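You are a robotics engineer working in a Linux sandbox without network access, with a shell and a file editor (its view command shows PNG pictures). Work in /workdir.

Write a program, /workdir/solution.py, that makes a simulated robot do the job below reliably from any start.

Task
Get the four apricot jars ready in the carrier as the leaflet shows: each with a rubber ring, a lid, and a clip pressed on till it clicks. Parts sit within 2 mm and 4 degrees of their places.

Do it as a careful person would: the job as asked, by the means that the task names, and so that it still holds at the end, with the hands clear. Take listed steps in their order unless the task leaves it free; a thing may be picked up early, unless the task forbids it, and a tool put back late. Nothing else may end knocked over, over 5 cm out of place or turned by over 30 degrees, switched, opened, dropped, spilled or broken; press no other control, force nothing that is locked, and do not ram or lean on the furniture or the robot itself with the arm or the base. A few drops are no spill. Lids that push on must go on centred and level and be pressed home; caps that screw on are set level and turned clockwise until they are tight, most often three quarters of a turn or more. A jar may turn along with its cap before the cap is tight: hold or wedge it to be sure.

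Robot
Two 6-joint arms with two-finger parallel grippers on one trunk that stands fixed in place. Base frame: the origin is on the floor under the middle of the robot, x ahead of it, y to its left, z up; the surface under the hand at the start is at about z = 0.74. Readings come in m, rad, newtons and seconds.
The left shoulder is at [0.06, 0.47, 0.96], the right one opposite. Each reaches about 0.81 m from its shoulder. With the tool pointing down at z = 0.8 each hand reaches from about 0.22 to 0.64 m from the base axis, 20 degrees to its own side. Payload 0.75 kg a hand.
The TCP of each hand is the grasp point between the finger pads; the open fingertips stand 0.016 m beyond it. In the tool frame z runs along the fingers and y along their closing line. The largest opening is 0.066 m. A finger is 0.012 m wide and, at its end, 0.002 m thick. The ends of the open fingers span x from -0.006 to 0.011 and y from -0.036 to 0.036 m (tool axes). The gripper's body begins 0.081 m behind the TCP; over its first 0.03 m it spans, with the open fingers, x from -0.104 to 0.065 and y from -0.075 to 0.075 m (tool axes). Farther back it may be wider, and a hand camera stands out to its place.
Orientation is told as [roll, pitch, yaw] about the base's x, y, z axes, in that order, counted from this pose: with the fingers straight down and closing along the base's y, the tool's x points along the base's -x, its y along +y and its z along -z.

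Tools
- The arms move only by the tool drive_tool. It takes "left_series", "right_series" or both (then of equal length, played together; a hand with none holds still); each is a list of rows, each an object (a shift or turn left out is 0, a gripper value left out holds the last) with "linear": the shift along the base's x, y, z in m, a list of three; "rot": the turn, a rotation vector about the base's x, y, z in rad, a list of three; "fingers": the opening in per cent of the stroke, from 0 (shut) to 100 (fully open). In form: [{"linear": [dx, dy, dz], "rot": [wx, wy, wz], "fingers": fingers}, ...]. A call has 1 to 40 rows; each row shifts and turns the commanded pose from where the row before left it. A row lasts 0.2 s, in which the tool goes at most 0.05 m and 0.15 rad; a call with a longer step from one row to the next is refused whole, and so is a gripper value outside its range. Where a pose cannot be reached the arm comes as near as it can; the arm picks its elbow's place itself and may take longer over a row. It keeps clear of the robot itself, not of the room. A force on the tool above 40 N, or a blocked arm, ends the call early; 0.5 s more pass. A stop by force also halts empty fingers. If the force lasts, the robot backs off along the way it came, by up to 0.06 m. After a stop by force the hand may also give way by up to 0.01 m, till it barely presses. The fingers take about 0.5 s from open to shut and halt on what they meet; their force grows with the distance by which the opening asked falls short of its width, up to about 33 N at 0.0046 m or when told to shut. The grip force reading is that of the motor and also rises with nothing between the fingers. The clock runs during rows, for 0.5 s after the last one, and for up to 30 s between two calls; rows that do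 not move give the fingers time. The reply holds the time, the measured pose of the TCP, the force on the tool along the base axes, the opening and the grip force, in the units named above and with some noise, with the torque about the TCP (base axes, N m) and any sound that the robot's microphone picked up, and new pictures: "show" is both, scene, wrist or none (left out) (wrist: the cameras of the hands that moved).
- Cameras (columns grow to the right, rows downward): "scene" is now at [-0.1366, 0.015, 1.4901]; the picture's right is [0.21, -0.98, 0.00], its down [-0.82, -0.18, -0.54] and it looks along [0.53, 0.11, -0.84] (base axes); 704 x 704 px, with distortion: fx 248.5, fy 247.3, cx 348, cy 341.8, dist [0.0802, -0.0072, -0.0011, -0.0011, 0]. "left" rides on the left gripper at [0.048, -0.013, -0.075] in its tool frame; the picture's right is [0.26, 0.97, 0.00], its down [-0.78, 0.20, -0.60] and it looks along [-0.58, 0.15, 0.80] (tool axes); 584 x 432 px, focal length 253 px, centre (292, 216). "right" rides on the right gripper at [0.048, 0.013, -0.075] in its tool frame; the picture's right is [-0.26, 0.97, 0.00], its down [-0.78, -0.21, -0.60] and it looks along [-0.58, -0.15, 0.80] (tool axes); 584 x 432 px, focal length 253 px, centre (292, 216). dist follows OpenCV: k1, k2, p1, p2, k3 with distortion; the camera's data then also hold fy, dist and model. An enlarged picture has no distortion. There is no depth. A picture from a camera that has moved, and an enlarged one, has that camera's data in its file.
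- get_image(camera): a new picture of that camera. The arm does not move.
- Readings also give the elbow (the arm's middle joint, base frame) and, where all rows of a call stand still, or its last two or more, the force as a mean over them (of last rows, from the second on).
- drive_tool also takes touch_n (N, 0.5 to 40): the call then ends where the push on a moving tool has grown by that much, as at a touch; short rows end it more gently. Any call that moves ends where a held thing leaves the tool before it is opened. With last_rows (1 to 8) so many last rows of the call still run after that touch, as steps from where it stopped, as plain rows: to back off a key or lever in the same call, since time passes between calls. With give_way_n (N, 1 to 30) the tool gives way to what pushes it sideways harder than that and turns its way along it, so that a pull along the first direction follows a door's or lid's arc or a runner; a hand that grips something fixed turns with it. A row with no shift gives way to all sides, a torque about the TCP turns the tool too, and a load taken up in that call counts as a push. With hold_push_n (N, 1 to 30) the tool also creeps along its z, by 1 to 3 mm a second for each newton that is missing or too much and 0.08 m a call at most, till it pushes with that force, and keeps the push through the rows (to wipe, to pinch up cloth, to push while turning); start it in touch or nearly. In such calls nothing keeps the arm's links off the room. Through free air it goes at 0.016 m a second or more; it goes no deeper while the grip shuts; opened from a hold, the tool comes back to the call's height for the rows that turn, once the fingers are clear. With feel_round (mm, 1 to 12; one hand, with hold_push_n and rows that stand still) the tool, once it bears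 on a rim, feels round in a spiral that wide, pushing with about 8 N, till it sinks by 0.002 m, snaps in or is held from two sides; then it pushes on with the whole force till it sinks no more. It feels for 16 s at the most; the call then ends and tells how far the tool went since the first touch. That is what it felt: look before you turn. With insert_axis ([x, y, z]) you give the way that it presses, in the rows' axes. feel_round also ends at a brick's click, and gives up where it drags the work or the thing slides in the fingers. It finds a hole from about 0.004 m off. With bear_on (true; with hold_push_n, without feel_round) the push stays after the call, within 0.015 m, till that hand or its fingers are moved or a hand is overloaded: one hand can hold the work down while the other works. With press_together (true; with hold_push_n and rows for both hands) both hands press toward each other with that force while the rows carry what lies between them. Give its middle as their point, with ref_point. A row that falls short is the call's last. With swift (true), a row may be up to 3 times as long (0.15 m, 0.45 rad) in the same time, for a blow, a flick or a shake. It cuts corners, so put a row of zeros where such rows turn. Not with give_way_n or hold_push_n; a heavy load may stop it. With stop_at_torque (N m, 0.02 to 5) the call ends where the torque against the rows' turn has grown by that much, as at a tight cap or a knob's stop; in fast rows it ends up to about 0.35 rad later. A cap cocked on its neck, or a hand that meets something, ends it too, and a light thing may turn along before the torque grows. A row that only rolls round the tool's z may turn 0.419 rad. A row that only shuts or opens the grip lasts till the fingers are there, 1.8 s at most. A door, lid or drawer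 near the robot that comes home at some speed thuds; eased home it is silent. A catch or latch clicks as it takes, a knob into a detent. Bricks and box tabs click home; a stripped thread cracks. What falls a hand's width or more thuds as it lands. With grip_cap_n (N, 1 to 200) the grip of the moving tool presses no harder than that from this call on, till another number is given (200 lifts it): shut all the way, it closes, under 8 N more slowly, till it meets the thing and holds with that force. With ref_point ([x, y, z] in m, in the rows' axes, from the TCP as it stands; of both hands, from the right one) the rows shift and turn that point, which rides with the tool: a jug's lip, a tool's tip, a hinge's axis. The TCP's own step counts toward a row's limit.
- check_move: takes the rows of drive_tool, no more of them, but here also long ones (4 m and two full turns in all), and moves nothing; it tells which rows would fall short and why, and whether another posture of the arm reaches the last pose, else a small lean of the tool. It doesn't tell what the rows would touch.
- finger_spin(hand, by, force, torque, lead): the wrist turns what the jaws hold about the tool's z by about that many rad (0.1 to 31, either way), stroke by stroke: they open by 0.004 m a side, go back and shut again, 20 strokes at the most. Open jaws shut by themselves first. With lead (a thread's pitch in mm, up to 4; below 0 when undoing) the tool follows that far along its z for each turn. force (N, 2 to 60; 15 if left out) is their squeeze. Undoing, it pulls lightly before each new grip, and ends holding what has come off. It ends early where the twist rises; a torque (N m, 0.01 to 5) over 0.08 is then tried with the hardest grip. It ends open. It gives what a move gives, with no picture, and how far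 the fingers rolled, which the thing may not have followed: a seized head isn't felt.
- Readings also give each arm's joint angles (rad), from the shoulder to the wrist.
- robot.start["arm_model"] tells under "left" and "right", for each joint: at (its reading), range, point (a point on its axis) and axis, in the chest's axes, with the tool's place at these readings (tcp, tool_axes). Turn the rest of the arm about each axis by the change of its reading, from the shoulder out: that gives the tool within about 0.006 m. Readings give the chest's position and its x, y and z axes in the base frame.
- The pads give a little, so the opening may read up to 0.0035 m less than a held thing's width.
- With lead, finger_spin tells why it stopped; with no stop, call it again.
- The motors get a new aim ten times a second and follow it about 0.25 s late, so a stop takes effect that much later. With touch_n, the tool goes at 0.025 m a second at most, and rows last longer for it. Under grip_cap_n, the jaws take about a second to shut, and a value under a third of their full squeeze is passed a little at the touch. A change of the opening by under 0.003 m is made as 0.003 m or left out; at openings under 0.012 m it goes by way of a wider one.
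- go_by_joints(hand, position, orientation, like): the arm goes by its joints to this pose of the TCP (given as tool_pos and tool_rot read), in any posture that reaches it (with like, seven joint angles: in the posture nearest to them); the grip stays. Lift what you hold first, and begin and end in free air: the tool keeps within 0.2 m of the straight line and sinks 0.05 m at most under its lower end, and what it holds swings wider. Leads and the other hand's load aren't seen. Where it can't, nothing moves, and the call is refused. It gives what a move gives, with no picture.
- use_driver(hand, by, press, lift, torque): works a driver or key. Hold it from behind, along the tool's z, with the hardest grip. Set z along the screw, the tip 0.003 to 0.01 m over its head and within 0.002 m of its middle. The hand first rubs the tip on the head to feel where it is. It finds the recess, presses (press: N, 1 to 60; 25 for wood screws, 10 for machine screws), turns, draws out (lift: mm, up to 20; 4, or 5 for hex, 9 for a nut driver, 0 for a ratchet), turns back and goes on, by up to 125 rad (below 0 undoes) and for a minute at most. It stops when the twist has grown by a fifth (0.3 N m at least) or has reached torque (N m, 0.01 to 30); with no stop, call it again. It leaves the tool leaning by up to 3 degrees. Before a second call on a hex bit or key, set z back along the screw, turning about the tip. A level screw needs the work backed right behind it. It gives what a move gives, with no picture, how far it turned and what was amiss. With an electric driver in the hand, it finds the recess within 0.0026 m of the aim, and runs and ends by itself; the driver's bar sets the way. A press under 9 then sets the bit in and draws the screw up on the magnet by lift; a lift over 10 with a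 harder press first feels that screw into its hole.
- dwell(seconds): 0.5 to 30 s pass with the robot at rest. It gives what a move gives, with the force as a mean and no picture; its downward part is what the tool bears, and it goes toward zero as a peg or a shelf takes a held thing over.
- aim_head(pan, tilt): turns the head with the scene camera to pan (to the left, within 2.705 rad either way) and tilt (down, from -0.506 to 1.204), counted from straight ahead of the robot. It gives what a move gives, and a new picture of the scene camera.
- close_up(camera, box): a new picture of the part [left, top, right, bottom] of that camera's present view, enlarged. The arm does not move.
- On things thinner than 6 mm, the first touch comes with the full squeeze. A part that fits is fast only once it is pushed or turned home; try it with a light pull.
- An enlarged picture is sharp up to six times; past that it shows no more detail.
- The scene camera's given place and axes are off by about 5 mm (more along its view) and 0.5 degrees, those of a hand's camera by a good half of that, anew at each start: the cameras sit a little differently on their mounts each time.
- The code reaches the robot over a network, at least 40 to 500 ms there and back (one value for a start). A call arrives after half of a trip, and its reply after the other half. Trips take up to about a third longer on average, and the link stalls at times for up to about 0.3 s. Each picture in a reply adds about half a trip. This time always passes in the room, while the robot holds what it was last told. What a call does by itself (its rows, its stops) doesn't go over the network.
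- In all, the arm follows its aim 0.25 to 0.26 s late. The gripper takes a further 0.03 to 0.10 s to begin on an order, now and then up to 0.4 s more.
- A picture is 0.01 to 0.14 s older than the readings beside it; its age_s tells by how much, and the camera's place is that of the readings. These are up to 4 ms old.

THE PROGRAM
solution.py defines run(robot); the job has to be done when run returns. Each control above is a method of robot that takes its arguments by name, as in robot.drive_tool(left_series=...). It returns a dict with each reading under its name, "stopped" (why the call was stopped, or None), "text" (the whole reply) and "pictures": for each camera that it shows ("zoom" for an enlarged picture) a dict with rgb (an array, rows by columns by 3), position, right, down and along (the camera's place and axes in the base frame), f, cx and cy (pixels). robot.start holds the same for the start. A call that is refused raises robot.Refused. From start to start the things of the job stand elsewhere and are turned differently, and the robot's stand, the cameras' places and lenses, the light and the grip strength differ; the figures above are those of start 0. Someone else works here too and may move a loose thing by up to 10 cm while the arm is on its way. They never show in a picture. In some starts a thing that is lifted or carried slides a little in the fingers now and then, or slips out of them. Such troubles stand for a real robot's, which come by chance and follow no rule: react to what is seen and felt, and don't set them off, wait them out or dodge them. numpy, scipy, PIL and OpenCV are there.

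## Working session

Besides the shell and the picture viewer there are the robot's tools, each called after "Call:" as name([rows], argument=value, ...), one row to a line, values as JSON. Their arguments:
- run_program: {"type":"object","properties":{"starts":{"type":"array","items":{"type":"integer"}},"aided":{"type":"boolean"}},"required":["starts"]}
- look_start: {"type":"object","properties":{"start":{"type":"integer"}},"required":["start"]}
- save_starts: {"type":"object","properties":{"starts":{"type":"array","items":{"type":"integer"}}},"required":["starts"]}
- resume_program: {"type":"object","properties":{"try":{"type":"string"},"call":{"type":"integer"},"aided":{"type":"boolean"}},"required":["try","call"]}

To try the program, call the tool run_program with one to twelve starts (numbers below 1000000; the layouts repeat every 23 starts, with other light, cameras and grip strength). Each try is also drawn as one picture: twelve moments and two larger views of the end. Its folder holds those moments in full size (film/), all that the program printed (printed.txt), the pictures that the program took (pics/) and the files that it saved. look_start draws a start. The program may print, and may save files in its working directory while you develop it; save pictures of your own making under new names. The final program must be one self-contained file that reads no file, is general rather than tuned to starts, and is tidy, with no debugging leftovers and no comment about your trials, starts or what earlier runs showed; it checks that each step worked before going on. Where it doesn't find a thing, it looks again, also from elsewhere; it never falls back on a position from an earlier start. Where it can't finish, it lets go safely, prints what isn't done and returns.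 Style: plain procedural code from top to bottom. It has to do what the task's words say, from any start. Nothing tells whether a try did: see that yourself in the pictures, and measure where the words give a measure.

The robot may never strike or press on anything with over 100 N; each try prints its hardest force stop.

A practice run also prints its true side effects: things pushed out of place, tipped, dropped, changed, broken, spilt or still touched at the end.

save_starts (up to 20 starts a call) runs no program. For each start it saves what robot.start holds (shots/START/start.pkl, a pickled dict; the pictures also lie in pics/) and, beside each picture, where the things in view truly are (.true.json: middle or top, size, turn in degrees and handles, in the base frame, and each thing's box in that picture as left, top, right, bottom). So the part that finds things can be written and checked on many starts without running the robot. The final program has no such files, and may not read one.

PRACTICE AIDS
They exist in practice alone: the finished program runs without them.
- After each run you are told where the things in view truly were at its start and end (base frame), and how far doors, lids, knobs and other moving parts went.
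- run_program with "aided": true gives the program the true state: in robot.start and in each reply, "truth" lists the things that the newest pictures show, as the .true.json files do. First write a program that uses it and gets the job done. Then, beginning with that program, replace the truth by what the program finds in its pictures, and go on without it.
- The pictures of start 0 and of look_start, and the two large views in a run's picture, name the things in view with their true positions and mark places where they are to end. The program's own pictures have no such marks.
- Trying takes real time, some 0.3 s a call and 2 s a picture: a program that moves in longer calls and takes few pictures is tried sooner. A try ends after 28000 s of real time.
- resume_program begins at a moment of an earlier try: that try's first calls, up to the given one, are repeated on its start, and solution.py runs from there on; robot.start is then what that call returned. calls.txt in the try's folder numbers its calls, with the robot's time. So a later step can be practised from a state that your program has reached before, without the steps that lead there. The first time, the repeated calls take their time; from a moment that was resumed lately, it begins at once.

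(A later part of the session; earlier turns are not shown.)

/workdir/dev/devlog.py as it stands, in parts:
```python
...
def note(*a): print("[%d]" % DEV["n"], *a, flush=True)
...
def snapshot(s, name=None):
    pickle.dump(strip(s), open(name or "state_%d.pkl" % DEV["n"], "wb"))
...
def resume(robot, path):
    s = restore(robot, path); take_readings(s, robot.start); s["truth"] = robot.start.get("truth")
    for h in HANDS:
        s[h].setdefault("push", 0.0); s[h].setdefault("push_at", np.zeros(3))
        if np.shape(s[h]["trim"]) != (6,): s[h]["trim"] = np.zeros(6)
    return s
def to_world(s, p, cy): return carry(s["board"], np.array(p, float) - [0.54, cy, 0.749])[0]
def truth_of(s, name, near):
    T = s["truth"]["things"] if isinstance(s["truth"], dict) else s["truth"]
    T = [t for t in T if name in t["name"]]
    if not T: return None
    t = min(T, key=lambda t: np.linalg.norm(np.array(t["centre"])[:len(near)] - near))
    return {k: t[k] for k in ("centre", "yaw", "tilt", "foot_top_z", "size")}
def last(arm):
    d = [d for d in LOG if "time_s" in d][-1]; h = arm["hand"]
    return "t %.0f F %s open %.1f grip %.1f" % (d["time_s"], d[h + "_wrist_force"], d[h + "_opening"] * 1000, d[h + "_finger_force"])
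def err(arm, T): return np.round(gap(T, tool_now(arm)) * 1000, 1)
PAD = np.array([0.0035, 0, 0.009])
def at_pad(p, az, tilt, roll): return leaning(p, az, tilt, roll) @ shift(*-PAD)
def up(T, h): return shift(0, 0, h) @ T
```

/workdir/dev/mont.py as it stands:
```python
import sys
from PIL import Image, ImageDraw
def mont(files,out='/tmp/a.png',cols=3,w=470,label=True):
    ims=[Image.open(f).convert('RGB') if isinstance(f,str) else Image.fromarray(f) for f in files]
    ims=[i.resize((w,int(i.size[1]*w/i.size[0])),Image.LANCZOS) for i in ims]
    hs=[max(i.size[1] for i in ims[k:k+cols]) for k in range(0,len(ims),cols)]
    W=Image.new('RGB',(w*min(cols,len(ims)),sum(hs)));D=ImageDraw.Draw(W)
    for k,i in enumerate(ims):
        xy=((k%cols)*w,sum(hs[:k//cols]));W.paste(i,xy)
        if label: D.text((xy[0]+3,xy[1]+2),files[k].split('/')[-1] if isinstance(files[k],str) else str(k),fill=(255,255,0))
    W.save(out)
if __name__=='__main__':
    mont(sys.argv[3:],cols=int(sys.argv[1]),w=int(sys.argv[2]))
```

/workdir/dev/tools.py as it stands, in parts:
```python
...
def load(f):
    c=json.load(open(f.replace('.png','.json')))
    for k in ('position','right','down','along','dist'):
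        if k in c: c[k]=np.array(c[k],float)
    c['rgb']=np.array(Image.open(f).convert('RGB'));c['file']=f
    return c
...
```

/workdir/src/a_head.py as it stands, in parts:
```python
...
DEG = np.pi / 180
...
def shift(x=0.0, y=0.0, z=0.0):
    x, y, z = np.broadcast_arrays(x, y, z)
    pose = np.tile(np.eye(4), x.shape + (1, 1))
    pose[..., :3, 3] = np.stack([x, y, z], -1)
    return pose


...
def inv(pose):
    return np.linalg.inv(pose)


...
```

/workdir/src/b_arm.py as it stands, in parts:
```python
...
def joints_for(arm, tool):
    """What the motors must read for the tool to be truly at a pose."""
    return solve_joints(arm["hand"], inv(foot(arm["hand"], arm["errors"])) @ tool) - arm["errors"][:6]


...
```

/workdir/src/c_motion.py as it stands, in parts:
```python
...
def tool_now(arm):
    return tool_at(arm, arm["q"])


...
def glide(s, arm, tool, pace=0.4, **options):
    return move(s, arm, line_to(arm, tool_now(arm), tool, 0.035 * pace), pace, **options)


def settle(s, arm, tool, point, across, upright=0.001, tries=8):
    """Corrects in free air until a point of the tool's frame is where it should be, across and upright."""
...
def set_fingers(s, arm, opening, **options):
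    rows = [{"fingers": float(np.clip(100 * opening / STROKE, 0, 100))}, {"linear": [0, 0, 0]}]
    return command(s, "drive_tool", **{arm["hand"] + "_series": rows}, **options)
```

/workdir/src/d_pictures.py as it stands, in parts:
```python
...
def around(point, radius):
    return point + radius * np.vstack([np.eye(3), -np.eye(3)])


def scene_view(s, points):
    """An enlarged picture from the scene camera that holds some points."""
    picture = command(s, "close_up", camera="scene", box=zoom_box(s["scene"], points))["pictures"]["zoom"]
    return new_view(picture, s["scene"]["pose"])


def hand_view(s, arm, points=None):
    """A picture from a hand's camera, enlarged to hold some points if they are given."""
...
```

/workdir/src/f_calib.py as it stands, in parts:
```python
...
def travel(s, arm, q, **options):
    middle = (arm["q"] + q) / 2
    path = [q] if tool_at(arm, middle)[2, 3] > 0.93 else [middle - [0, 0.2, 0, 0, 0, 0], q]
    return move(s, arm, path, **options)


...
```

```bash
cd /workdir; cat src/f_calib.py; cat dev/devlog.py; cat dev/mk.sh; cat dev/lib.py; cat dev/x4.py
```

```text
# ---------------------------------------------------------------- finding the board, calibrating the arms

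TABLE_GUESS = 0.74
BOARD_THICKNESS = 0.009


def plan_view(view, frame, low, high, cell):
    """A view laid flat onto the xy plane of a frame: the picture and the place of each of its cells."""
    x, y = np.meshgrid(np.arange(low[0], high[0], cell), np.arange(low[1], high[1], cell), indexing="ij")
    places = carry(frame, np.stack([x, y, 0 * x], -1))
    return sample(view["image"], project(view, places)), places


def park_joints(hand):
    side = np.sign(SHOULDER[hand][1])
    return solve_joints(hand, leaning([0.26, 0.53 * side, 1.08], 0.3 * side, 0.15))


def turn_head(s, point):
    way = point - s["scene"]["pose"][:3, 3]
    reply = command(s, "aim_head", pan=float(np.arctan2(way[1], way[0])),
                    tilt=float(np.arctan2(-way[2], np.hypot(*way[:2]))))
    s["scene"] = new_view(reply["pictures"]["scene"], stated_pose(reply["pictures"]["scene"]))


def carrier_guess(s):
    """The middle of the dark green patch of the carrier's size that lies within the arms' reach."""
    flat, places = plan_view(s["scene"], shift(0, 0, TABLE_GUESS + 0.02), (0.25, -0.5), (0.8, 0.5), 0.004)
    red, green, blue = np.moveaxis(np.log(flat + 5), -1, 0)
    greenness = cv2.blur(np.clip(green - 0.75 * red - 0.25 * blue, 0, 0.4), (45, 45))
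    return places[np.unravel_index(greenness.argmax(), greenness.shape)]


def find_board(s):
    """Finds the board, and corrects the scene camera so that the board lies level in it."""
    for aim in ([0.55, 0, TABLE_GUESS], [0.55, 0.25, TABLE_GUESS], [0.55, -0.25, TABLE_GUESS]):
        turn_head(s, np.array(aim))
        guess = carrier_guess(s)
        guess[2] = TABLE_GUESS + BOARD_THICKNESS
        view = scene_view(s, around(guess, 0.44))
        board = shift(*guess)
        for step, turn, blur in ((0.007, 3 * DEG, 3.0), (0.002, 0.7 * DEG, 1.5)):
            x, y, yaw = grid(*[np.arange(-7, 8) * size for size in (step, step, turn)])
            poses = board @ shift(x, y) @ spin(2, yaw)
            board = poses[score_poses(view, outline_in(view, board_shape, board)[::3], poses, blur).argmax()]
        views = [view] + [scene_view(s, around(carry(board, y * Y)[0], 0.2)) for y in (-0.26, 0, 0.26)]
        spread = [0.01] * 3 + [0.02] * 3
        board = fit_pose(views[:1], board_shape, board, spread, (5, 4, 3, 2))[0]
        board, _, share, _ = fit_pose(views[1:], board_shape, board, spread, (4, 3, 2, 1.5, 1.5))
        if share > 0.4:
            s["board"] = shift(*board[:3, 3]) @ spin(2, np.arctan2(board[1, 0], board[0, 0]))
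            s["scene"]["pose"] = s["board"] @ inv(board) @ s["scene"]["pose"]
            return True
    return False


def sight_board(s, view, spread, reaches):
    """The camera's true pose by the board in a hand's view, with its weights; None if unclear."""
    board, information, share, hits = fit_pose([view], board_shape, view.get("board", s["board"]), spread, reaches,
                                               s["board"])
    if share < 0.35 or hits < 80:
        return None
    covariance = 3 * np.linalg.inv(information + np.diag(1 / np.square(spread)))
    weights = np.linalg.cholesky(np.linalg.inv(covariance + np.diag([0.0002 ** 2] * 3 + [0.0005 ** 2] * 3))).T
    return {"q": view["q"], "board": inv(view["pose"]) @ board, "weights": weights}


def search_board(s, view):
    """Turns a hand's view until the board's outline lies on the picture."""
    outline, board = outline_in(view, board_shape, s["board"])[::3], s["board"]
    for step, count, blur in ((1.0 * DEG, 7, 2.5), (0.35 * DEG, 3, 1.2)):
        steps = np.arange(-count, count + 1) * step
        a, b, c = grid(steps, steps, 2 * steps[np.abs(steps) < 4 * step])
        poses = view["pose"] @ spin(0, a) @ spin(1, b) @ spin(2, c) @ inv(view["pose"]) @ board
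        board = poses[score_poses(view, outline, poses, blur).argmax()]
    view["board"] = board


def fit_errors(s, arm):
    """Fits the arm's errors to all its sightings of the board; gives each sighting's misfit."""
    q = np.array([sighting["q"] for sighting in arm["sightings"]])

    def misfits(errors):
        cameras = tool_at(arm, q, errors) @ mount(arm, errors)
        return np.concatenate([sighting["weights"] @ gap(s["board"], camera @ sighting["board"])
                               for sighting, camera in zip(arm["sightings"], cameras)])

    for width in (30, 10, 4, 2, 2):
        miss, slope = jacobian(misfits, arm["errors"])
        sizes = np.sqrt((miss.reshape(-1, 6) ** 2).mean(1))
        weight = np.repeat(1 / (1 + (sizes / max(width, np.median(sizes))) ** 2) ** 2, 6)
        arm["errors"] = arm["errors"] - np.linalg.solve(
            slope.T @ (weight[:, None] * slope) + np.diag(ERROR_SIZES ** -2),
            slope.T @ (weight * miss) + arm["errors"] / ERROR_SIZES ** 2)
    return sizes


def calibration_postures(s, arm, count):
    """Postures, as unlike each other as may be, from which the hand's camera sees the board well."""
    side = np.sign(SHOULDER[arm["hand"]][1])
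    along, swing, tilt, roll, distance = grid((0.0, 0.1, 0.2), np.arange(-75, 76, 25) * DEG, np.arange(-15, 50, 15) * DEG,
                                              np.arange(0, 360, 30) * DEG, (0.22, 0.28))
    targets = carry(s["board"], np.c_[0 * along - 0.03, side * along, 0 * along])
    tools = leaning(targets.T, bearing(arm["hand"], targets.T) + swing, tilt, roll)
    gaze = (tools @ arm["mount"])[:, :3, :3] @ unit(np.array([0, -0.35, 1]))
    tools[:, :3, 3] -= gaze * distance[:, None] + tools[:, :3, :3] @ arm["mount"][:3, 3]
    q = solve_joints(arm["hand"], tools)
    corners = carry(inv(s["board"]) @ tools, np.array([[0, 0, 0.02], [-0.11, 0, -0.1], [0.07, 0, -0.08]]))
    q = q[(joint_room(q) > 0.05) & (gaze[:, 2] < -0.65) & (np.abs(q[:, 3]) < 1.8)
          & (corners[..., 2].min(1) > 0.145) & (corners[..., 0].max(1) < 0.06)]
    scaled, chosen = q * [3, 2, 2, 1.5, 1.5, 0.8], [np.abs(q - np.median(q, axis=0)).sum(1).argmin()]
    while len(chosen) < count:
        chosen.append(np.linalg.norm(scaled[:, None] - scaled[chosen], axis=2).min(1).argmax())
    return sorted(q[chosen], key=lambda posture: posture[5])


def calibrate(s, arm):
    """Looks at the board from many postures and fits the arm's errors to what is seen."""
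    views = []
    for q in calibration_postures(s, arm, 14):
        travel(s, arm, q)
        view = hand_view(s, arm)
        search_board(s, view)
        sighting = sight_board(s, view, [0.01] * 3 + [0.1] * 3, (6, 5, 4, 3, 2, 1.5))
        arm["sightings"] += [sighting] if sighting else []
        views.append(view)
    if len(arm["sightings"]) < 5:
        return False
    for reaches in ((3, 2, 1.5), (1.5, 1.5)):
        fit_errors(s, arm)
        for view in views:
            view.update(pose=tool_at(arm, view["q"]) @ mount(arm), board=s["board"])
        arm["sightings"] = [x for x in (sight_board(s, view, [0.01] * 3 + [0.05] * 3, reaches) for view in views) if x]
    sizes = fit_errors(s, arm)
    note("calibrated", arm["hand"], np.round(sizes, 1), np.round(arm["errors"] * 1000, 1))
    return (sizes < 3).sum() >= 8


def travel(s, arm, q, **options):
    middle = (arm["q"] + q) / 2
    path = [q] if tool_at(arm, middle)[2, 3] > 0.93 else [middle - [0, 0.2, 0, 0, 0, 0], q]
    return move(s, arm, path, **options)


def begin(robot):
    s = {"robot": robot}
    for hand in HANDS:
        s[hand] = new_arm(robot.start, hand)
        s[hand]["lens"] = new_view(robot.start["pictures"][hand], np.eye(4))
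    s["scene"] = new_view(robot.start["pictures"]["scene"], stated_pose(robot.start["pictures"]["scene"]))
    take_readings(s, robot.start)
    for hand in HANDS:
        set_aim(s, s[hand], resting_aim(s[hand], s[hand]["q"])[0])
        move(s, s[hand], [park_joints(hand)])
    return s


# ================================================================ development only
import pickle, time, os, sys, traceback
np.set_printoptions(precision=4, suppress=True, linewidth=170)
LOG = []; VIEWS = []; DEV = {"n": 0, "t0": time.time()}
def note(*a): print("[%d]" % DEV["n"], *a, flush=True)
_command = command
def command(s, name, **kw):
    r = _command(s, name, **kw); DEV["n"] += 1
    d = {k: v for k, v in r.items() if k != "pictures"}
    d.update(call=name, kw=kw, n=DEV["n"], aim={h: np.array(s[h].get("aim", np.zeros(6))) for h in HANDS}, q={h: s[h]["q"].copy() for h in HANDS},
             load={h: s[h]["load"] and s[h]["load"].get("kind") for h in HANDS}, npics=len(r.get("pictures") or {}), lost={h: s[h].get("lost") for h in HANDS})
    LOG.append(d)
    if r.get("truth"): s["truth"] = r["truth"]
    if r.get("stopped"): note("STOPPED", r["stopped"])
    for line in r["text"].split("\n"):
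        if "reach" in line or "sound" in line or "click" in line or "thud" in line: note("TEXT", line)
    return r
_new_view = new_view
def new_view(picture, pose):
    v = _new_view(picture, pose); v["call"] = DEV["n"]; VIEWS.append(v); return v
def strip(x):
    if isinstance(x, dict): return {k: strip(v) for k, v in x.items() if k not in ("robot", "image") and not isinstance(k, float)}
    if isinstance(x, list): return [strip(v) for v in x]
    return x
def snapshot(s, name=None):
    pickle.dump(strip(s), open(name or "state_%d.pkl" % DEV["n"], "wb"))
def finish():
    pickle.dump(LOG, open("log.pkl", "wb"))
    pickle.dump([{k: (np.packbits(x) if k == "hidden" else x) for k, x in strip(v).items()} for v in VIEWS], open("views.pkl", "wb"))
    print("calls", DEV["n"], "pictures", sum(d["npics"] for d in LOG), "real %.0f s" % (time.time() - DEV["t0"]), "cpu %.0f s" % time.process_time())
def restore(robot, path):
    s = pickle.load(open(path, "rb")); s["robot"] = robot; return s
def run(robot):
    try: experiment(robot)
    except Exception: traceback.print_exc(file=sys.stdout)
    finally: finish()
def resume(robot, path):
    s = restore(robot, path); take_readings(s, robot.start); s["truth"] = robot.start.get("truth")
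    for h in HANDS:
        s[h].setdefault("push", 0.0); s[h].setdefault("push_at", np.zeros(3))
        if np.shape(s[h]["trim"]) != (6,): s[h]["trim"] = np.zeros(6)
    return s
def to_world(s, p, cy): return carry(s["board"], np.array(p, float) - [0.54, cy, 0.749])[0]
def truth_of(s, name, near):
    T = s["truth"]["things"] if isinstance(s["truth"], dict) else s["truth"]
    T = [t for t in T if name in t["name"]]
    if not T: return None
    t = min(T, key=lambda t: np.linalg.norm(np.array(t["centre"])[:len(near)] - near))
    return {k: t[k] for k in ("centre", "yaw", "tilt", "foot_top_z", "size")}
def last(arm):
    d = [d for d in LOG if "time_s" in d][-1]; h = arm["hand"]
    return "t %.0f F %s open %.1f grip %.1f" % (d["time_s"], d[h + "_wrist_force"], d[h + "_opening"] * 1000, d[h + "_finger_force"])
def err(arm, T): return np.round(gap(T, tool_now(arm)) * 1000, 1)
PAD = np.array([0.0035, 0, 0.009])
def at_pad(p, az, tilt, roll): return leaning(p, az, tilt, roll) @ shift(*-PAD)
def up(T, h): return shift(0, 0, h) @ T
#!/bin/bash
cd /workdir; cat src/[a-z]_*.py dev/devlog.py "${@/#/dev/}" > solution.py; python3 -m py_compile solution.py && rm -rf __pycache__
import glob, pickle, json, sys, os
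exec("".join(open(f).read() for f in sorted(glob.glob('/workdir/src/[a-z]_*.py'))))
np.set_printoptions(precision=4, suppress=True, linewidth=170)
def note(*a): print(*a)
from PIL import Image
sys.path.insert(0,'/workdir/dev')
from mont import mont
def loadpic(f):
    c=json.load(open(f.replace('.png','.json')))
    c['rgb']=np.array(Image.open(f).convert('RGB'))
    return c
def lowest(T, op=0.0):
    return carry(T, np.array([[-0.0015, 0, 0.0158], [0.009, 0, 0.0158]]))[:, 2].min()
def experiment(robot):
    s = resume(robot, "/workdir/runs/019_start0/state_56.pkl"); cy = 0.025
    W = lambda p: to_world(s, p, cy)
    arm = s["right"]
    ring = W([0.573, -0.215, 0.761]); R = shift(*ring) @ spin(2, bearing("right", ring))
    T = at_pad(carry(R, -0.025 * Y)[0], bearing("right", ring), 22 * DEG, 0)
    T = up(T, ring[2] - 0.0018 - lowest(T))
    print(joints_for(arm, T))
    travel(s, arm, joints_for(arm, up(T, 0.1)))
    glide(s, arm, up(T, 0.012), fingers=0.016); settle(s, arm, up(T, 0.012), PAD, 0.0005, 0.002)
    hand_view(s, arm, around(ring, 0.036))
    glide(s, arm, T); note(err(arm, T))
    set_fingers(s, arm, 0, grip_cap_n=200); note(last(arm))
    hand_view(s, arm, around(ring, 0.036))
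    hold = inv(tool_now(arm)) @ R
    glide(s, arm, up(T, 0.12)); note(last(arm))
    hand_view(s, arm, around(ring + 0.12 * Z, 0.036)); note(truth_of(s, "ring", ring + 0.12 * Z))
    jar = W([0.496, -0.021, 0.757]); az = bearing("right", jar)
    def ring_at(h, u, th): return shift(*jar + (0.098 + h) * Z) @ spin(2, az) @ shift(0, u - 0.025, 0) @ spin(0, -th) @ shift(0, 0.025, 0.002) @ inv(hold)
    G = ring_at(0.015, 0.002, 8 * DEG); print(joints_for(arm, G))
    glide(s, arm, up(G, 0.02), pace=0.7); glide(s, arm, G); settle(s, arm, G, hold[:3, 3], 0.0005)
    hand_view(s, arm, around(jar + 0.1 * Z, 0.036)); note(truth_of(s, "ring", jar + 0.1 * Z)); scene_view(s, around(jar + 0.1 * Z, 0.036))
    for h, u in ((0.006, 0.001), (0.0015, -0.0003)):
        G = ring_at(h, u, 8 * DEG); glide(s, arm, G, free=False); note(err(arm, G), last(arm))
    hand_view(s, arm, around(jar + 0.1 * Z, 0.036)); note(truth_of(s, "ring", jar + 0.1 * Z))
    set_fingers(s, arm, 0.014)
    hand_view(s, arm, around(jar + 0.1 * Z, 0.036)); note(truth_of(s, "ring", jar + 0.1 * Z))
    glide(s, arm, up(G, 0.04), fingers=0.014); set_fingers(s, arm, 0.066)
    hand_view(s, arm, around(jar + 0.1 * Z, 0.036)); note(truth_of(s, "ring", jar + 0.1 * Z), truth_of(s, "apricot", jar))
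    snapshot(s)
    # lid
    lid = W([0.497, -0.225, 0.749]); Ld = shift(*lid) @ spin(2, bearing("right", lid))
    T = at_pad(lid, bearing("right", lid), 22 * DEG, 0) ; T = T @ shift(0, 0, -0.003); T = up(T, lid[2] + 0.0025 - lowest(T))
    glide(s, arm, up(T, 0.13), pace=0.7); glide(s, arm, up(T, 0.02)); settle(s, arm, up(T, 0.02), PAD, 0.0005, 0.002)
    hand_view(s, arm, around(lid, 0.036))
    glide(s, arm, T); note(err(arm, T))
    set_fingers(s, arm, 0); note(last(arm))
    hand_view(s, arm, around(lid, 0.036))
    hold = inv(tool_now(arm)) @ Ld
    glide(s, arm, up(T, 0.13)); note(last(arm))
    hand_view(s, arm, around(lid + 0.13 * Z, 0.036)); note(truth_of(s, "lid", lid + 0.13 * Z))
    G = shift(*jar + 0.092 * Z) @ spin(2, az) @ inv(hold)
    glide(s, arm, up(G, 0.03), pace=0.7); glide(s, arm, up(G, 0.01)); settle(s, arm, up(G, 0.01), hold[:3, 3], 0.0005)
    hand_view(s, arm, around(jar + 0.1 * Z, 0.036)); note(truth_of(s, "lid", jar + 0.1 * Z))
    for h in (0.003, 0.0, -0.002):
        glide(s, arm, up(G, h), free=False); note(h, err(arm, G), last(arm))
    set_fingers(s, arm, 0.066)
    glide(s, arm, up(G, 0.04))
    hand_view(s, arm, around(jar + 0.1 * Z, 0.036)); note(truth_of(s, "lid", jar + 0.1 * Z), truth_of(s, "apricot", jar)); scene_view(s, around(jar + 0.1 * Z, 0.036))
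    travel(s, arm, park_joints("right"))
    snapshot(s)
```

```bash
cd /workdir; ls runs; ls runs/023_start0 runs/023_start0/pics; ls shots | head -40; ls shots/0 shots/0/pics; cat shots/0/pics/*scene*.true.json | head -c 3000
```

```text
003_start0
004_start19
005_start0
006_start0
007_start0
008_start0
009_start0
009_start16
010_start0
011_start0
011_start19
012_start0
013_start0
014_start0
015_start0
016_start0
017_start0
017_start19
018_start0
019_start0
020_start0
021_start0
022_start0
023_start0
runs/023_start0:
calls.txt
film
film.png
log.pkl
pics
printed.txt
solution.py
state_29.pkl
state_58.pkl
views.pkl

runs/023_start0/pics:
159_zoom.json
159_zoom.png
162_zoom.json
162_zoom.png
164_zoom.json
164_zoom.png
174_zoom.json
174_zoom.png
175_zoom.json
175_zoom.png
179_zoom.json
179_zoom.png
181_zoom.json
181_zoom.png
184_zoom.json
184_zoom.png
193_zoom.json
193_zoom.png
196_zoom.json
196_zoom.png
198_zoom.json
198_zoom.png
207_zoom.json
207_zoom.png
214_zoom.json
214_zoom.png
215_zoom.json
215_zoom.png
0
1
10
11
12
13
14
15
16
17
18
19
2
20
21
22
23
24
25
3
4
5
6
7
8
9
shots/0:
pics
start.pkl

shots/0/pics:
000_left.json
000_left.png
000_left.true.json
000_right.json
000_right.png
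000_right.true.json
000_scene.json
000_scene.png
000_scene.true.json
{"time_s": 0.0, "things": [{"name": "jar carrier", "centre": [0.54, 0.025, 0.764], "size": [0.216, 0.216, 0.03], "yaw": -90.0, "tilt": 0, "foot_top_z": [0.749, 0.779], "box": [351, 280, 409, 325]}, {"name": "apricot jar", "centre": [0.615, 0.225, 0.798], "size": [0.058, 0.058, 0.098], "yaw": -90.0, "tilt": 0, "foot_top_z": [0.749, 0.847], "box": [328, 261, 341, 286]}, {"name": "rubber ring", "centre": [0.645, -0.14, 0.761], "size": [0.055, 0.055, 0.004], "yaw": -90.0, "tilt": 0, "foot_top_z": [0.759, 0.763], "box": [418, 282, 433, 293]}, {"name": "tin lid", "centre": [0.694, -0.31, 0.752], "size": [0.054, 0.054, 0.011], "yaw": 29.0, "tilt": 15, "foot_top_z": [0.738, 0.767], "box": [461, 282, 476, 291]}, {"name": "apricot jar", "centre": [0.622, 0.484, 0.768], "size": [0.058, 0.058, 0.098], "yaw": -4.0, "tilt": 90, "foot_top_z": [0.734, 0.803], "box": [262, 259, 289, 277]}, {"name": "rubber ring", "centre": [0.645, -0.215, 0.761], "size": [0.055, 0.055, 0.004], "yaw": -90.0, "tilt": 0, "foot_top_z": [0.759, 0.763], "box": [437, 284, 450, 295]}, {"name": "tin lid", "centre": [0.573, -0.305, 0.754], "size": [0.054, 0.054, 0.011], "yaw": -90.0, "tilt": 0, "foot_top_z": [0.749, 0.76], "box": [460, 302, 477, 315]}, {"name": "apricot jar", "centre": [0.525, 0.225, 0.798], "size": [0.058, 0.058, 0.098], "yaw": -90.0, "tilt": 0, "foot_top_z": [0.749, 0.847], "box": [322, 275, 338, 302]}, {"name": "rubber ring", "centre": [0.573, -0.14, 0.761], "size": [0.055, 0.055, 0.004], "yaw": -90.0, "tilt": 0, "foot_top_z": [0.759, 0.763], "box": [417, 295, 432, 306]}, {"name": "tin lid", "centre": [0.497, -0.305, 0.754], "size": [0.054, 0.054, 0.011], "yaw": -90.0, "tilt": 0, "foot_top_z": [0.749, 0.76], "box": [461, 317,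 478, 330]}, {"name": "apricot jar", "centre": [0.521, 0.347, 0.798], "size": [0.058, 0.058, 0.098], "yaw": -167.0, "tilt": 0, "foot_top_z": [0.749, 0.847], "box": [289, 271, 307, 298]}, {"name": "rubber ring", "centre": [0.573, -0.215, 0.761], "size": [0.055, 0.055, 0.004], "yaw": -90.0, "tilt": 0, "foot_top_z": [0.759, 0.763], "box": [437, 298, 452, 309]}, {"name": "tin lid", "centre": [0.497, -0.225, 0.754], "size": [0.054, 0.054, 0.011], "yaw": -90.0, "tilt": 0, "foot_top_z": [0.749, 0.76], "box": [438, 314, 454, 327]}, {"name": "spring clip", "centre": [0.42, 0.176, 0.753], "size": [0.062, 0.012, 0.03], "yaw": -91.0, "tilt": 123, "foot_top_z": [0.74, 0.766], "box": [327, 313, 345, 324]}, {"name": "spring clip", "centre": [0.455, 0.26, 0.767], "size": [0.062, 0.012, 0.03], "yaw": -90.0, "tilt": 0, "foot_top_z": [0.752, 0.782], "box": [308, 301, 325, 311]}, {"name": "spring clip", "centre": [0.439, 0.385, 0.755], "size": [0.062, 0.012, 0.03], "yaw": -113.0, "tilt": 90, "foot_top_z": [0.749, 0.761], "box": [276, 300, 293, 312]}]}
```

View /workdir/start0/pics/000_scene.png

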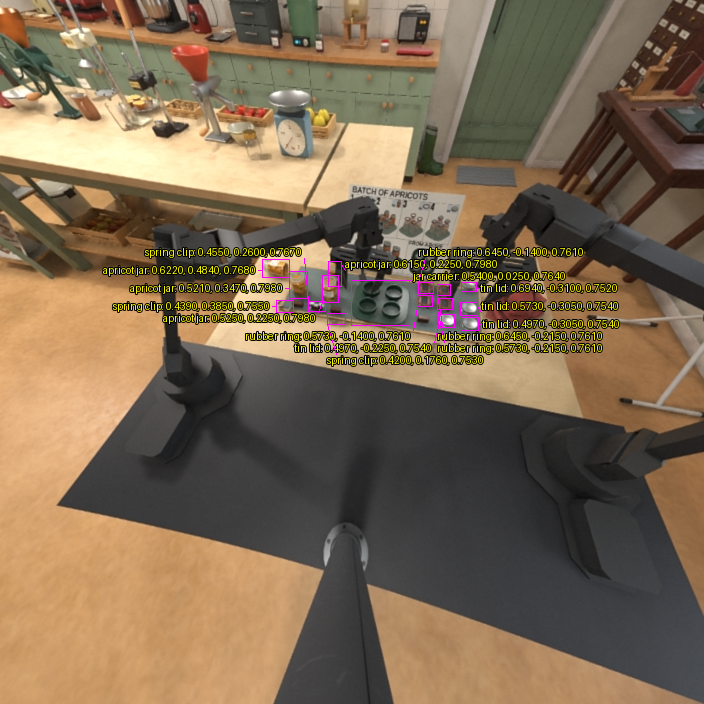

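```bash
cd /workdir; python3 - <<'E'
import json
for k in range(23):
    T=json.load(open(f'shots/{k}/pics/000_scene.true.json'))['things']
    cy=[t for t in T if 'carrier' in t['name']][0]['centre'][1]
    print('start',k,'cy',cy)
    for nm in ('apricot','lid','clip'):
        print('   ',nm,' | '.join('%.3f %.3f %.3f y%d t%d'%(t['centre'][0],t['centre'][1]-cy,t['centre'][2],t['yaw'],t['tilt']) for t in T if nm in t['name']))
E
ls runs/003_start0/pics | head -40
```

```text
start 0 cy 0.025
    apricot 0.615 0.200 0.798 y-90 t0 | 0.622 0.459 0.768 y-4 t90 | 0.525 0.200 0.798 y-90 t0 | 0.521 0.322 0.798 y-167 t0
    lid 0.694 -0.335 0.752 y29 t15 | 0.573 -0.330 0.754 y-90 t0 | 0.497 -0.330 0.754 y-90 t0 | 0.497 -0.250 0.754 y-90 t0
    clip 0.420 0.151 0.753 y-91 t123 | 0.455 0.235 0.767 y-90 t0 | 0.439 0.360 0.755 y-113 t90
start 1 cy -0.025
    apricot 0.767 0.272 0.768 y-98 t90 | 0.546 0.216 0.798 y-89 t0 | 0.653 0.378 0.798 y-47 t0 | 0.522 0.310 0.798 y-136 t0
    lid 0.656 -0.341 0.754 y5 t0 | 0.573 -0.330 0.754 y-90 t0 | 0.478 -0.363 0.754 y75 t0 | 0.477 -0.216 0.754 y-12 t0
    clip 0.455 0.160 0.767 y-90 t0 | 0.404 0.335 0.746 y-84 t90 | 0.455 0.310 0.767 y-90 t0
start 2 cy 0.075
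    apricot 0.605 0.463 0.768 y1 t90 | 0.615 0.290 0.798 y-90 t0 | 0.772 0.269 0.768 y-96 t90 | 0.525 0.290 0.798 y-90 t0
    lid 0.678 -0.334 0.754 y-23 t0 | 0.570 -0.353 0.754 y-1 t0 | 0.485 -0.346 0.754 y-109 t0 | 0.428 -0.243 0.754 y-120 t0
    clip 0.599 0.213 0.755 y13 t90 | 0.455 0.235 0.767 y-90 t0 | 0.397 0.310 0.752 y-18 t101
start 3 cy 0.025
    apricot 0.614 0.246 0.798 y31 t0 | 0.644 0.334 0.798 y103 t0 | 0.525 0.200 0.798 y-90 t0 | 0.513 0.454 0.768 y3 t90
    lid 0.698 -0.335 0.752 y109 t13 | 0.416 -0.225 0.752 y23 t15 | 0.555 -0.338 0.754 y61 t0 | 0.497 -0.250 0.754 y-90 t0
    clip 0.455 0.160 0.767 y-90 t0 | 0.402 0.285 0.751 y-23 t94 | 0.426 0.350 0.755 y25 t90
start 4 cy -0.025
    apricot 0.615 0.232 0.798 y-118 t0 | 0.763 0.326 0.768 y90 t90 | 0.525 0.200 0.798 y-90 t0 | 0.520 0.326 0.798 y52 t0
    lid 0.614 -0.313 0.754 y175 t0 | 0.409 -0.277 0.751 y73 t12 | 0.497 -0.330 0.754 y-90 t0 | 0.497 -0.250 0.754 y-90 t0
    clip 0.455 0.160 0.767 y-90 t0 | 0.354 0.246 0.746 y-89 t90 | 0.431 0.348 0.755 y28 t90
start 5 cy 0.025
    apricot 0.676 0.277 0.798 y141 t0 | 0.559 0.294 0.798 y167 t0 | 0.525 0.200 0.798 y-90 t0 | 0.639 0.461 0.769 y177 t90
    lid 0.668 -0.318 0.754 y-115 t0 | 0.573 -0.330 0.754 y-90 t0 | 0.497 -0.330 0.754 y-90 t0 | 0.419 -0.232 0.753 y116 t16
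    clip 0.454 0.209 0.755 y32 t90 | 0.305 0.191 0.746 y-168 t90 | 0.474 0.321 0.755 y99 t90
start 6 cy 0.025
    apricot 0.612 0.211 0.798 y-2 t0 | 0.657 0.335 0.798 y112 t0 | 0.525 0.200 0.798 y-90 t0 | 0.553 0.323 0.798 y-104 t0
    lid 0.691 -0.323 0.753 y-84 t16 | 0.573 -0.330 0.754 y-90 t0 | 0.497 -0.330 0.754 y-90 t0 | 0.440 -0.237 0.754 y-81 t0
    clip 0.455 0.160 0.767 y-90 t0 | 0.455 0.235 0.767 y-90 t0 | 0.487 0.363 0.755 y-72 t90
start 7 cy 0.025
    apricot 0.615 0.200 0.798 y-90 t0 | 0.613 0.367 0.798 y-176 t0 | 0.525 0.200 0.798 y-90 t0 | 0.523 0.455 0.768 y2 t90
    lid 0.645 -0.330 0.754 y-90 t0 | 0.573 -0.330 0.754 y-90 t0 | 0.497 -0.330 0.754 y-90 t0 | 0.415 -0.219 0.752 y-166 t15
    clip 0.455 0.160 0.767 y-90 t0 | 0.464 0.267 0.755 y173 t90 | 0.421 0.365 0.753 y-66 t104
start 8 cy 0.025
    apricot 0.530 0.289 0.798 y-62 t0 | 0.640 0.200 0.798 y49 t0 | 0.525 0.200 0.798 y-90 t0 | 0.656 0.452 0.769 y-5 t90
    lid 0.645 -0.330 0.754 y-90 t0 | 0.573 -0.330 0.754 y-90 t0 | 0.497 -0.330 0.754 y-90 t0 | 0.473 -0.245 0.754 y-79 t0
    clip 0.552 0.393 0.752 y11 t74 | 0.395 0.292 0.755 y-119 t180 | 0.407 0.210 0.753 y42 t90
start 9 cy 0.125
    apricot 0.615 0.200 0.798 y-90 t0 | 0.681 0.349 0.798 y107 t0 | 0.525 0.200 0.798 y-90 t0 | 0.532 0.376 0.798 y97 t0
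    lid 0.645 -0.330 0.754 y-90 t0 | 0.573 -0.330 0.754 y-90 t0 | 0.497 -0.330 0.754 y-90 t0 | 0.411 -0.266 0.751 y-116 t13
    clip 0.408 0.196 0.752 y-29 t95 | 0.401 0.373 0.746 y-92 t90 | 0.466 0.274 0.755 y-173 t90
start 10 cy 0.025
    apricot 0.763 0.311 0.768 y-90 t90 | 0.603 0.288 0.798 y-164 t0 | 0.525 0.200 0.798 y-90 t0 | 0.525 0.290 0.798 y-90 t0
    lid 0.687 -0.316 0.754 y3 t19 | 0.608 -0.334 0.754 y70 t0 | 0.497 -0.330 0.754 y-90 t0 | 0.415 -0.237 0.752 y-11 t15
    clip 0.455 0.160 0.767 y-90 t0 | 0.398 0.334 0.746 y-89 t90 | 0.485 0.372 0.755 y167 t90
start 11 cy 0.025
    apricot 0.771 0.286 0.768 y-88 t90 | 0.654 0.376 0.798 y-85 t0 | 0.570 0.466 0.768 y-3 t90 | 0.525 0.290 0.798 y-90 t0
    lid 0.645 -0.330 0.754 y-90 t0 | 0.573 -0.330 0.754 y-90 t0 | 0.497 -0.330 0.754 y-90 t0 | 0.416 -0.235 0.752 y-115 t15
    clip 0.523 0.212 0.755 y111 t90 | 0.417 0.368 0.753 y-14 t93 | 0.455 0.310 0.767 y-90 t0
start 12 cy 0.075
    apricot 0.666 0.268 0.798 y99 t0 | 0.620 0.356 0.798 y-123 t0 | 0.525 0.200 0.798 y-90 t0 | 0.525 0.290 0.798 y-90 t0
    lid 0.645 -0.330 0.754 y-90 t0 | 0.573 -0.330 0.754 y-90 t0 | 0.497 -0.330 0.754 y-90 t0 | 0.497 -0.250 0.754 y-90 t0
    clip 0.553 0.384 0.754 y-86 t89 | 0.400 0.267 0.751 y-67 t109 | 0.492 0.366 0.755 y35 t90
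start 13 cy 0.025
    apricot 0.769 0.254 0.769 y-83 t90 | 0.566 0.365 0.798 y99 t0 | 0.600 0.202 0.798 y9 t0 | 0.525 0.290 0.798 y-90 t0
    lid 0.667 -0.345 0.754 y-62 t0 | 0.573 -0.330 0.754 y-90 t0 | 0.474 -0.337 0.754 y129 t0 | 0.463 -0.224 0.754 y-83 t0
    clip 0.455 0.160 0.767 y-90 t0 | 0.475 0.347 0.755 y-19 t90 | 0.404 0.323 0.746 y-98 t90
start 14 cy -0.025
    apricot 0.607 0.273 0.798 y149 t0 | 0.614 0.369 0.798 y-61 t0 | 0.525 0.200 0.798 y-90 t0 | 0.525 0.290 0.798 y-90 t0
    lid 0.645 -0.330 0.754 y-90 t0 | 0.545 -0.337 0.754 y106 t0 | 0.416 -0.274 0.752 y-82 t15 | 0.497 -0.250 0.754 y-90 t0
    clip 0.455 0.160 0.767 y-90 t0 | 0.483 0.363 0.755 y-147 t90 | 0.414 0.326 0.752 y-87 t114
start 15 cy -0.025
    apricot 0.615 0.200 0.798 y-90 t0 | 0.629 0.281 0.798 y174 t0 | 0.525 0.200 0.798 y-90 t0 | 0.572 0.371 0.798 y166 t0
    lid 0.645 -0.330 0.754 y-90 t0 | 0.573 -0.330 0.754 y-90 t0 | 0.497 -0.330 0.754 y-90 t0 | 0.443 -0.234 0.754 y89 t0
    clip 0.540 0.253 0.755 y-172 t90 | 0.421 0.385 0.754 y129 t100 | 0.312 0.145 0.746 y-122 t90
start 16 cy -0.025
    apricot 0.664 0.294 0.798 y-54 t0 | 0.519 0.465 0.769 y-7 t90 | 0.525 0.200 0.798 y-90 t0 | 0.524 0.303 0.798 y-86 t0
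    lid 0.645 -0.330 0.754 y-90 t0 | 0.573 -0.330 0.754 y-90 t0 | 0.497 -0.330 0.754 y-90 t0 | 0.497 -0.250 0.754 y-90 t0
    clip 0.457 0.185 0.755 y140 t90 | 0.376 0.304 0.746 y-83 t90 | 0.433 0.299 0.755 y-60 t90
start 17 cy 0.025
    apricot 0.613 0.290 0.798 y99 t0 | 0.771 0.316 0.768 y-85 t90 | 0.506 0.462 0.768 y177 t90 | 0.582 0.209 0.798 y172 t0
    lid 0.590 -0.337 0.754 y-48 t0 | 0.411 -0.265 0.751 y34 t13 | 0.497 -0.330 0.754 y-90 t0 | 0.697 -0.315 0.752 y74 t14
    clip 0.496 0.201 0.755 y-165 t90 | 0.410 0.374 0.752 y70 t78 | 0.401 0.289 0.755 y-101 t180
start 18 cy -0.025
    apricot 0.620 0.209 0.798 y-7 t0 | 0.615 0.290 0.798 y-90 t0 | 0.532 0.232 0.798 y-85 t0 | 0.595 0.369 0.798 y-165 t0
    lid 0.652 -0.346 0.754 y166 t0 | 0.573 -0.330 0.754 y-90 t0 | 0.497 -0.330 0.754 y-90 t0 | 0.474 -0.259 0.754 y-103 t0
    clip 0.455 0.160 0.767 y-90 t0 | 0.471 0.243 0.755 y93 t90 | 0.414 0.359 0.753 y45 t82
start 19 cy 0.125
    apricot 0.615 0.200 0.798 y-90 t0 | 0.599 0.461 0.769 y173 t90 | 0.766 0.295 0.768 y83 t90 | 0.512 0.206 0.798 y155 t0
    lid 0.648 -0.320 0.754 y158 t0 | 0.573 -0.330 0.754 y-90 t0 | 0.472 -0.393 0.752 y-83 t13 | 0.412 -0.220 0.752 y27 t13
    clip 0.426 0.195 0.755 y74 t90 | 0.407 0.252 0.760 y17 t166 | 0.415 0.350 0.753 y-157 t95
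start 20 cy -0.075
    apricot 0.615 0.200 0.798 y-90 t0 | 0.604 0.344 0.798 y-133 t0 | 0.525 0.200 0.798 y-90 t0 | 0.514 0.370 0.798 y-7 t0
    lid 0.693 -0.330 0.752 y-96 t15 | 0.610 -0.313 0.754 y-173 t0 | 0.497 -0.330 0.754 y-90 t0 | 0.429 -0.217 0.754 y-176 t0
    clip 0.450 0.141 0.755 y-54 t90 | 0.399 0.296 0.746 y-89 t90 | 0.491 0.287 0.755 y42 t90
start 21 cy -0.075
    apricot 0.504 0.453 0.769 y5 t90 | 0.653 0.278 0.798 y168 t0 | 0.509 0.205 0.798 y-107 t0 | 0.525 0.290 0.798 y-90 t0
    lid 0.676 -0.327 0.754 y-30 t0 | 0.559 -0.356 0.754 y93 t0 | 0.495 -0.277 0.754 y-113 t0 | 0.409 -0.268 0.751 y33 t12
    clip 0.586 0.259 0.755 y-105 t90 | 0.408 0.277 0.746 y-86 t90 | 0.455 0.310 0.767 y-90 t0
start 22 cy 0.075
    apricot 0.511 0.325 0.798 y-83 t0 | 0.615 0.290 0.798 y-90 t0 | 0.585 0.205 0.798 y-144 t0 | 0.627 0.455 0.769 y6 t90
    lid 0.645 -0.330 0.754 y-90 t0 | 0.573 -0.330 0.754 y-90 t0 | 0.497 -0.330 0.754 y-90 t0 | 0.434 -0.248 0.754 y-165 t0
    clip 0.413 0.187 0.752 y107 t76 | 0.508 0.219 0.755 y71 t90 | 0.397 0.280 0.746 y-113 t90
000_left.json
000_left.png
000_right.json
000_right.png
000_scene.json
000_scene.png
001_scene.json
001_scene.png
002_zoom.json
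002_zoom.png
003_zoom.json
003_zoom.png
004_zoom.json
004_zoom.png
005_zoom.json
005_zoom.png
006_zoom.json
006_zoom.png
007_zoom.json
007_zoom.png
008_zoom.json
008_zoom.png
009_zoom.json
009_zoom.png
```

```bash
cd /workdir; python3 dev/mont.py 2 700 runs/003_start0/pics/002_zoom.png runs/003_start0/pics/003_zoom.png runs/003_start0/pics/004_zoom.png runs/003_start0/pics/005_zoom.png
```

```text
(no output)
```

View /tmp/a.png

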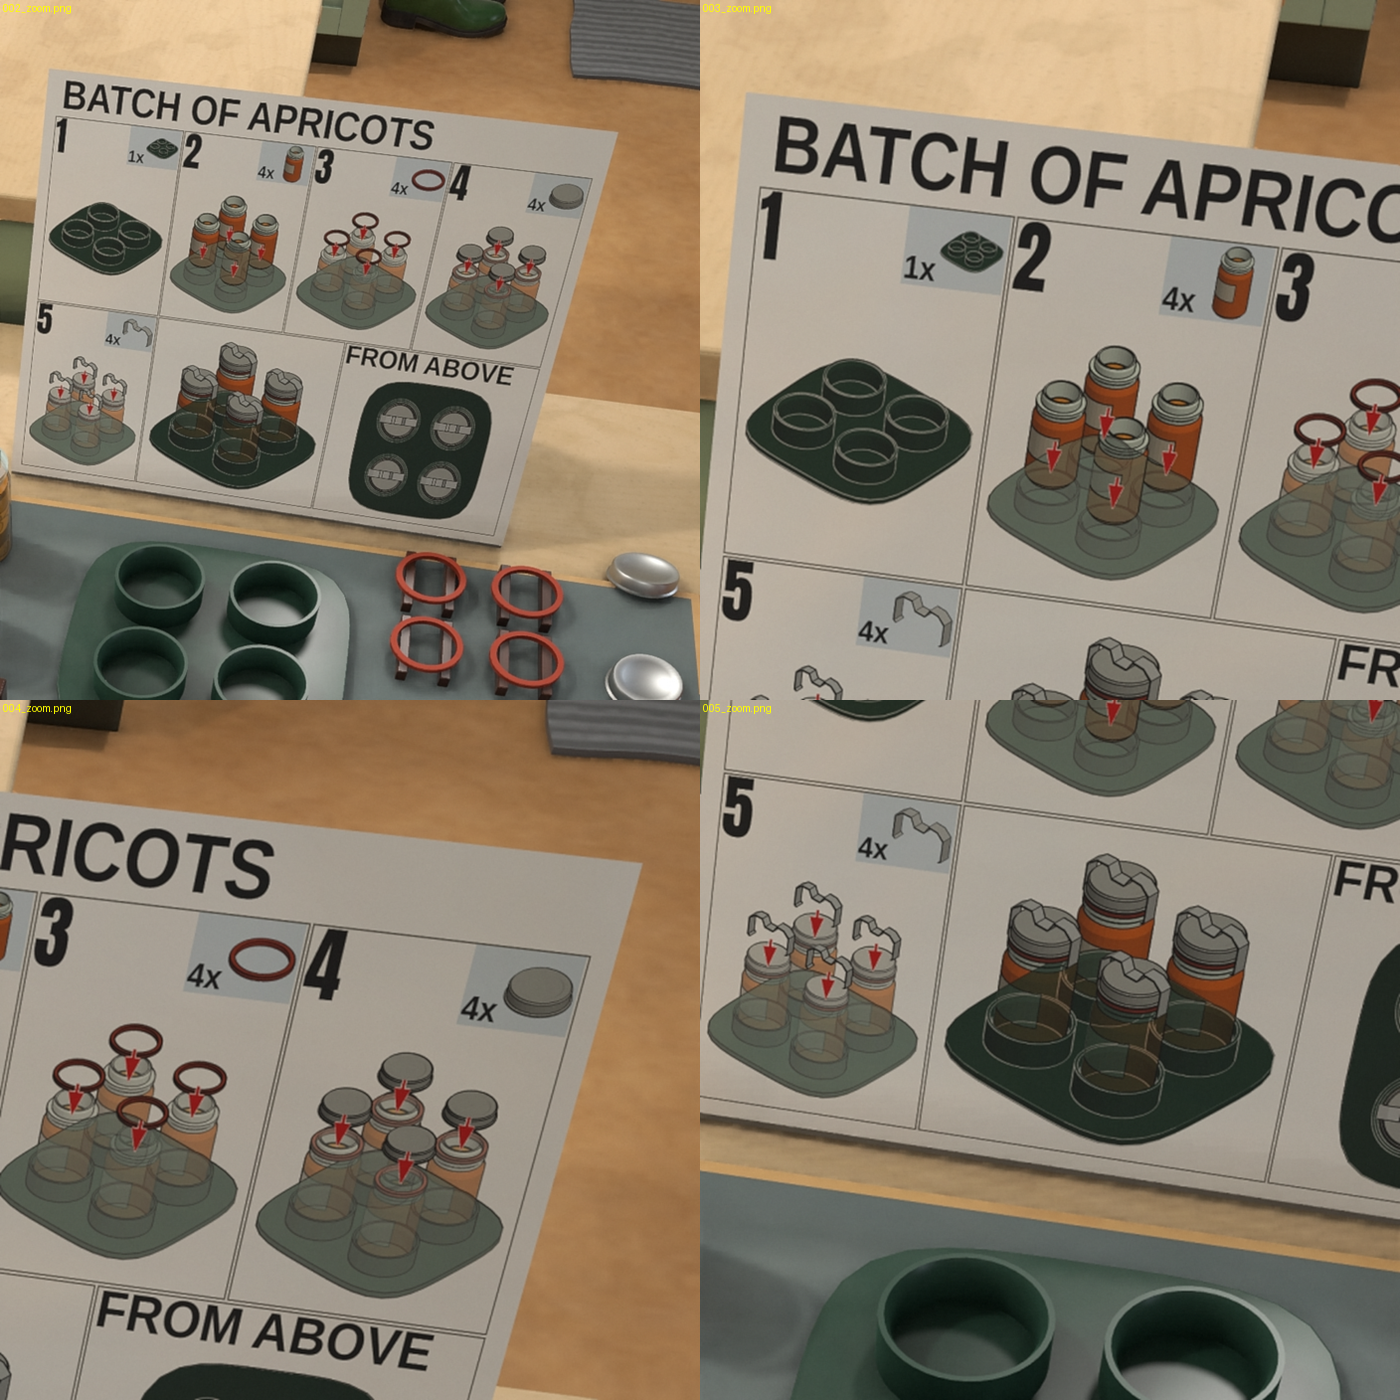

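```bash
cd /workdir; cat > dev/x5.py <<'E'
def experiment(robot):
    s = resume(robot, "/workdir/runs/023_start0/state_58.pkl"); cy = 0.025
    W = lambda p: to_world(s, p, cy)
    arm = s["left"]
    clip = W([0.455, 0.26, 0.7735]); C = shift(*clip)
    T = at_pad(clip - 0.006 * Z, 0, 45 * DEG, 0)
    print(joints_for(arm, T))
    travel(s, arm, joints_for(arm, up(T, 0.13) @ shift(0, 0, -0.03)))
    glide(s, arm, up(T, 0.025), pace=0.6); settle(s, arm, up(T, 0.025), PAD, 0.0005, 0.002)
    hand_view(s, arm, around(clip, 0.04)); note(truth_of(s, "clip", clip))
    glide(s, arm, T); note(err(arm, T))
    set_fingers(s, arm, 0, grip_cap_n=200); note(last(arm))
    hand_view(s, arm, around(clip, 0.04)); note(truth_of(s, "clip", clip))
    hold = inv(tool_now(arm)) @ C
    glide(s, arm, up(T, 0.15)); note(last(arm))
    hand_view(s, arm, around(clip + 0.15 * Z, 0.04)); note(truth_of(s, "clip", clip + 0.15 * Z))
    top = W([0.496, -0.021, 0.860])
    G = shift(*top) @ inv(hold); print(joints_for(arm, G))
    glide(s, arm, up(G, 0.06), pace=0.7); glide(s, arm, up(G, 0.03)); settle(s, arm, up(G, 0.03), hold[:3, 3], 0.0005)
    hand_view(s, arm, around(top, 0.05)); note(truth_of(s, "clip", top), truth_of(s, "lid", top)); scene_view(s, around(top, 0.036))
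    s["G"] = G; s["hold"] = hold; s["top"] = top
    snapshot(s)
    for h in (0.02, 0.015, 0.011, 0.008, 0.005, 0.002, 0, -0.003, -0.006, -0.010, -0.014):
        r = glide(s, arm, up(G, h), free=False); note(h, err(arm, G), last(arm))
        if h in (0.008, 0.002, -0.006, -0.014) or "click" in r["text"]:
            scene_view(s, around(top, 0.036)); note(truth_of(s, "clip", top), truth_of(s, "lid", top))
        if "click" in r["text"] or r["stopped"]: print(r["text"]); break
    hand_view(s, arm, around(top, 0.05))
    glide(s, arm, up(G, 0.0), free=False)
    set_fingers(s, arm, 0.066)
    glide(s, arm, up(G, 0.05))
    hand_view(s, arm, around(top, 0.05)); note(truth_of(s, "clip", top), truth_of(s, "lid", top), truth_of(s, "apricot", top)); scene_view(s, around(top, 0.036))
    snapshot(s)
E
bash dev/mk.sh x5.py
```

```text
(no output)
```

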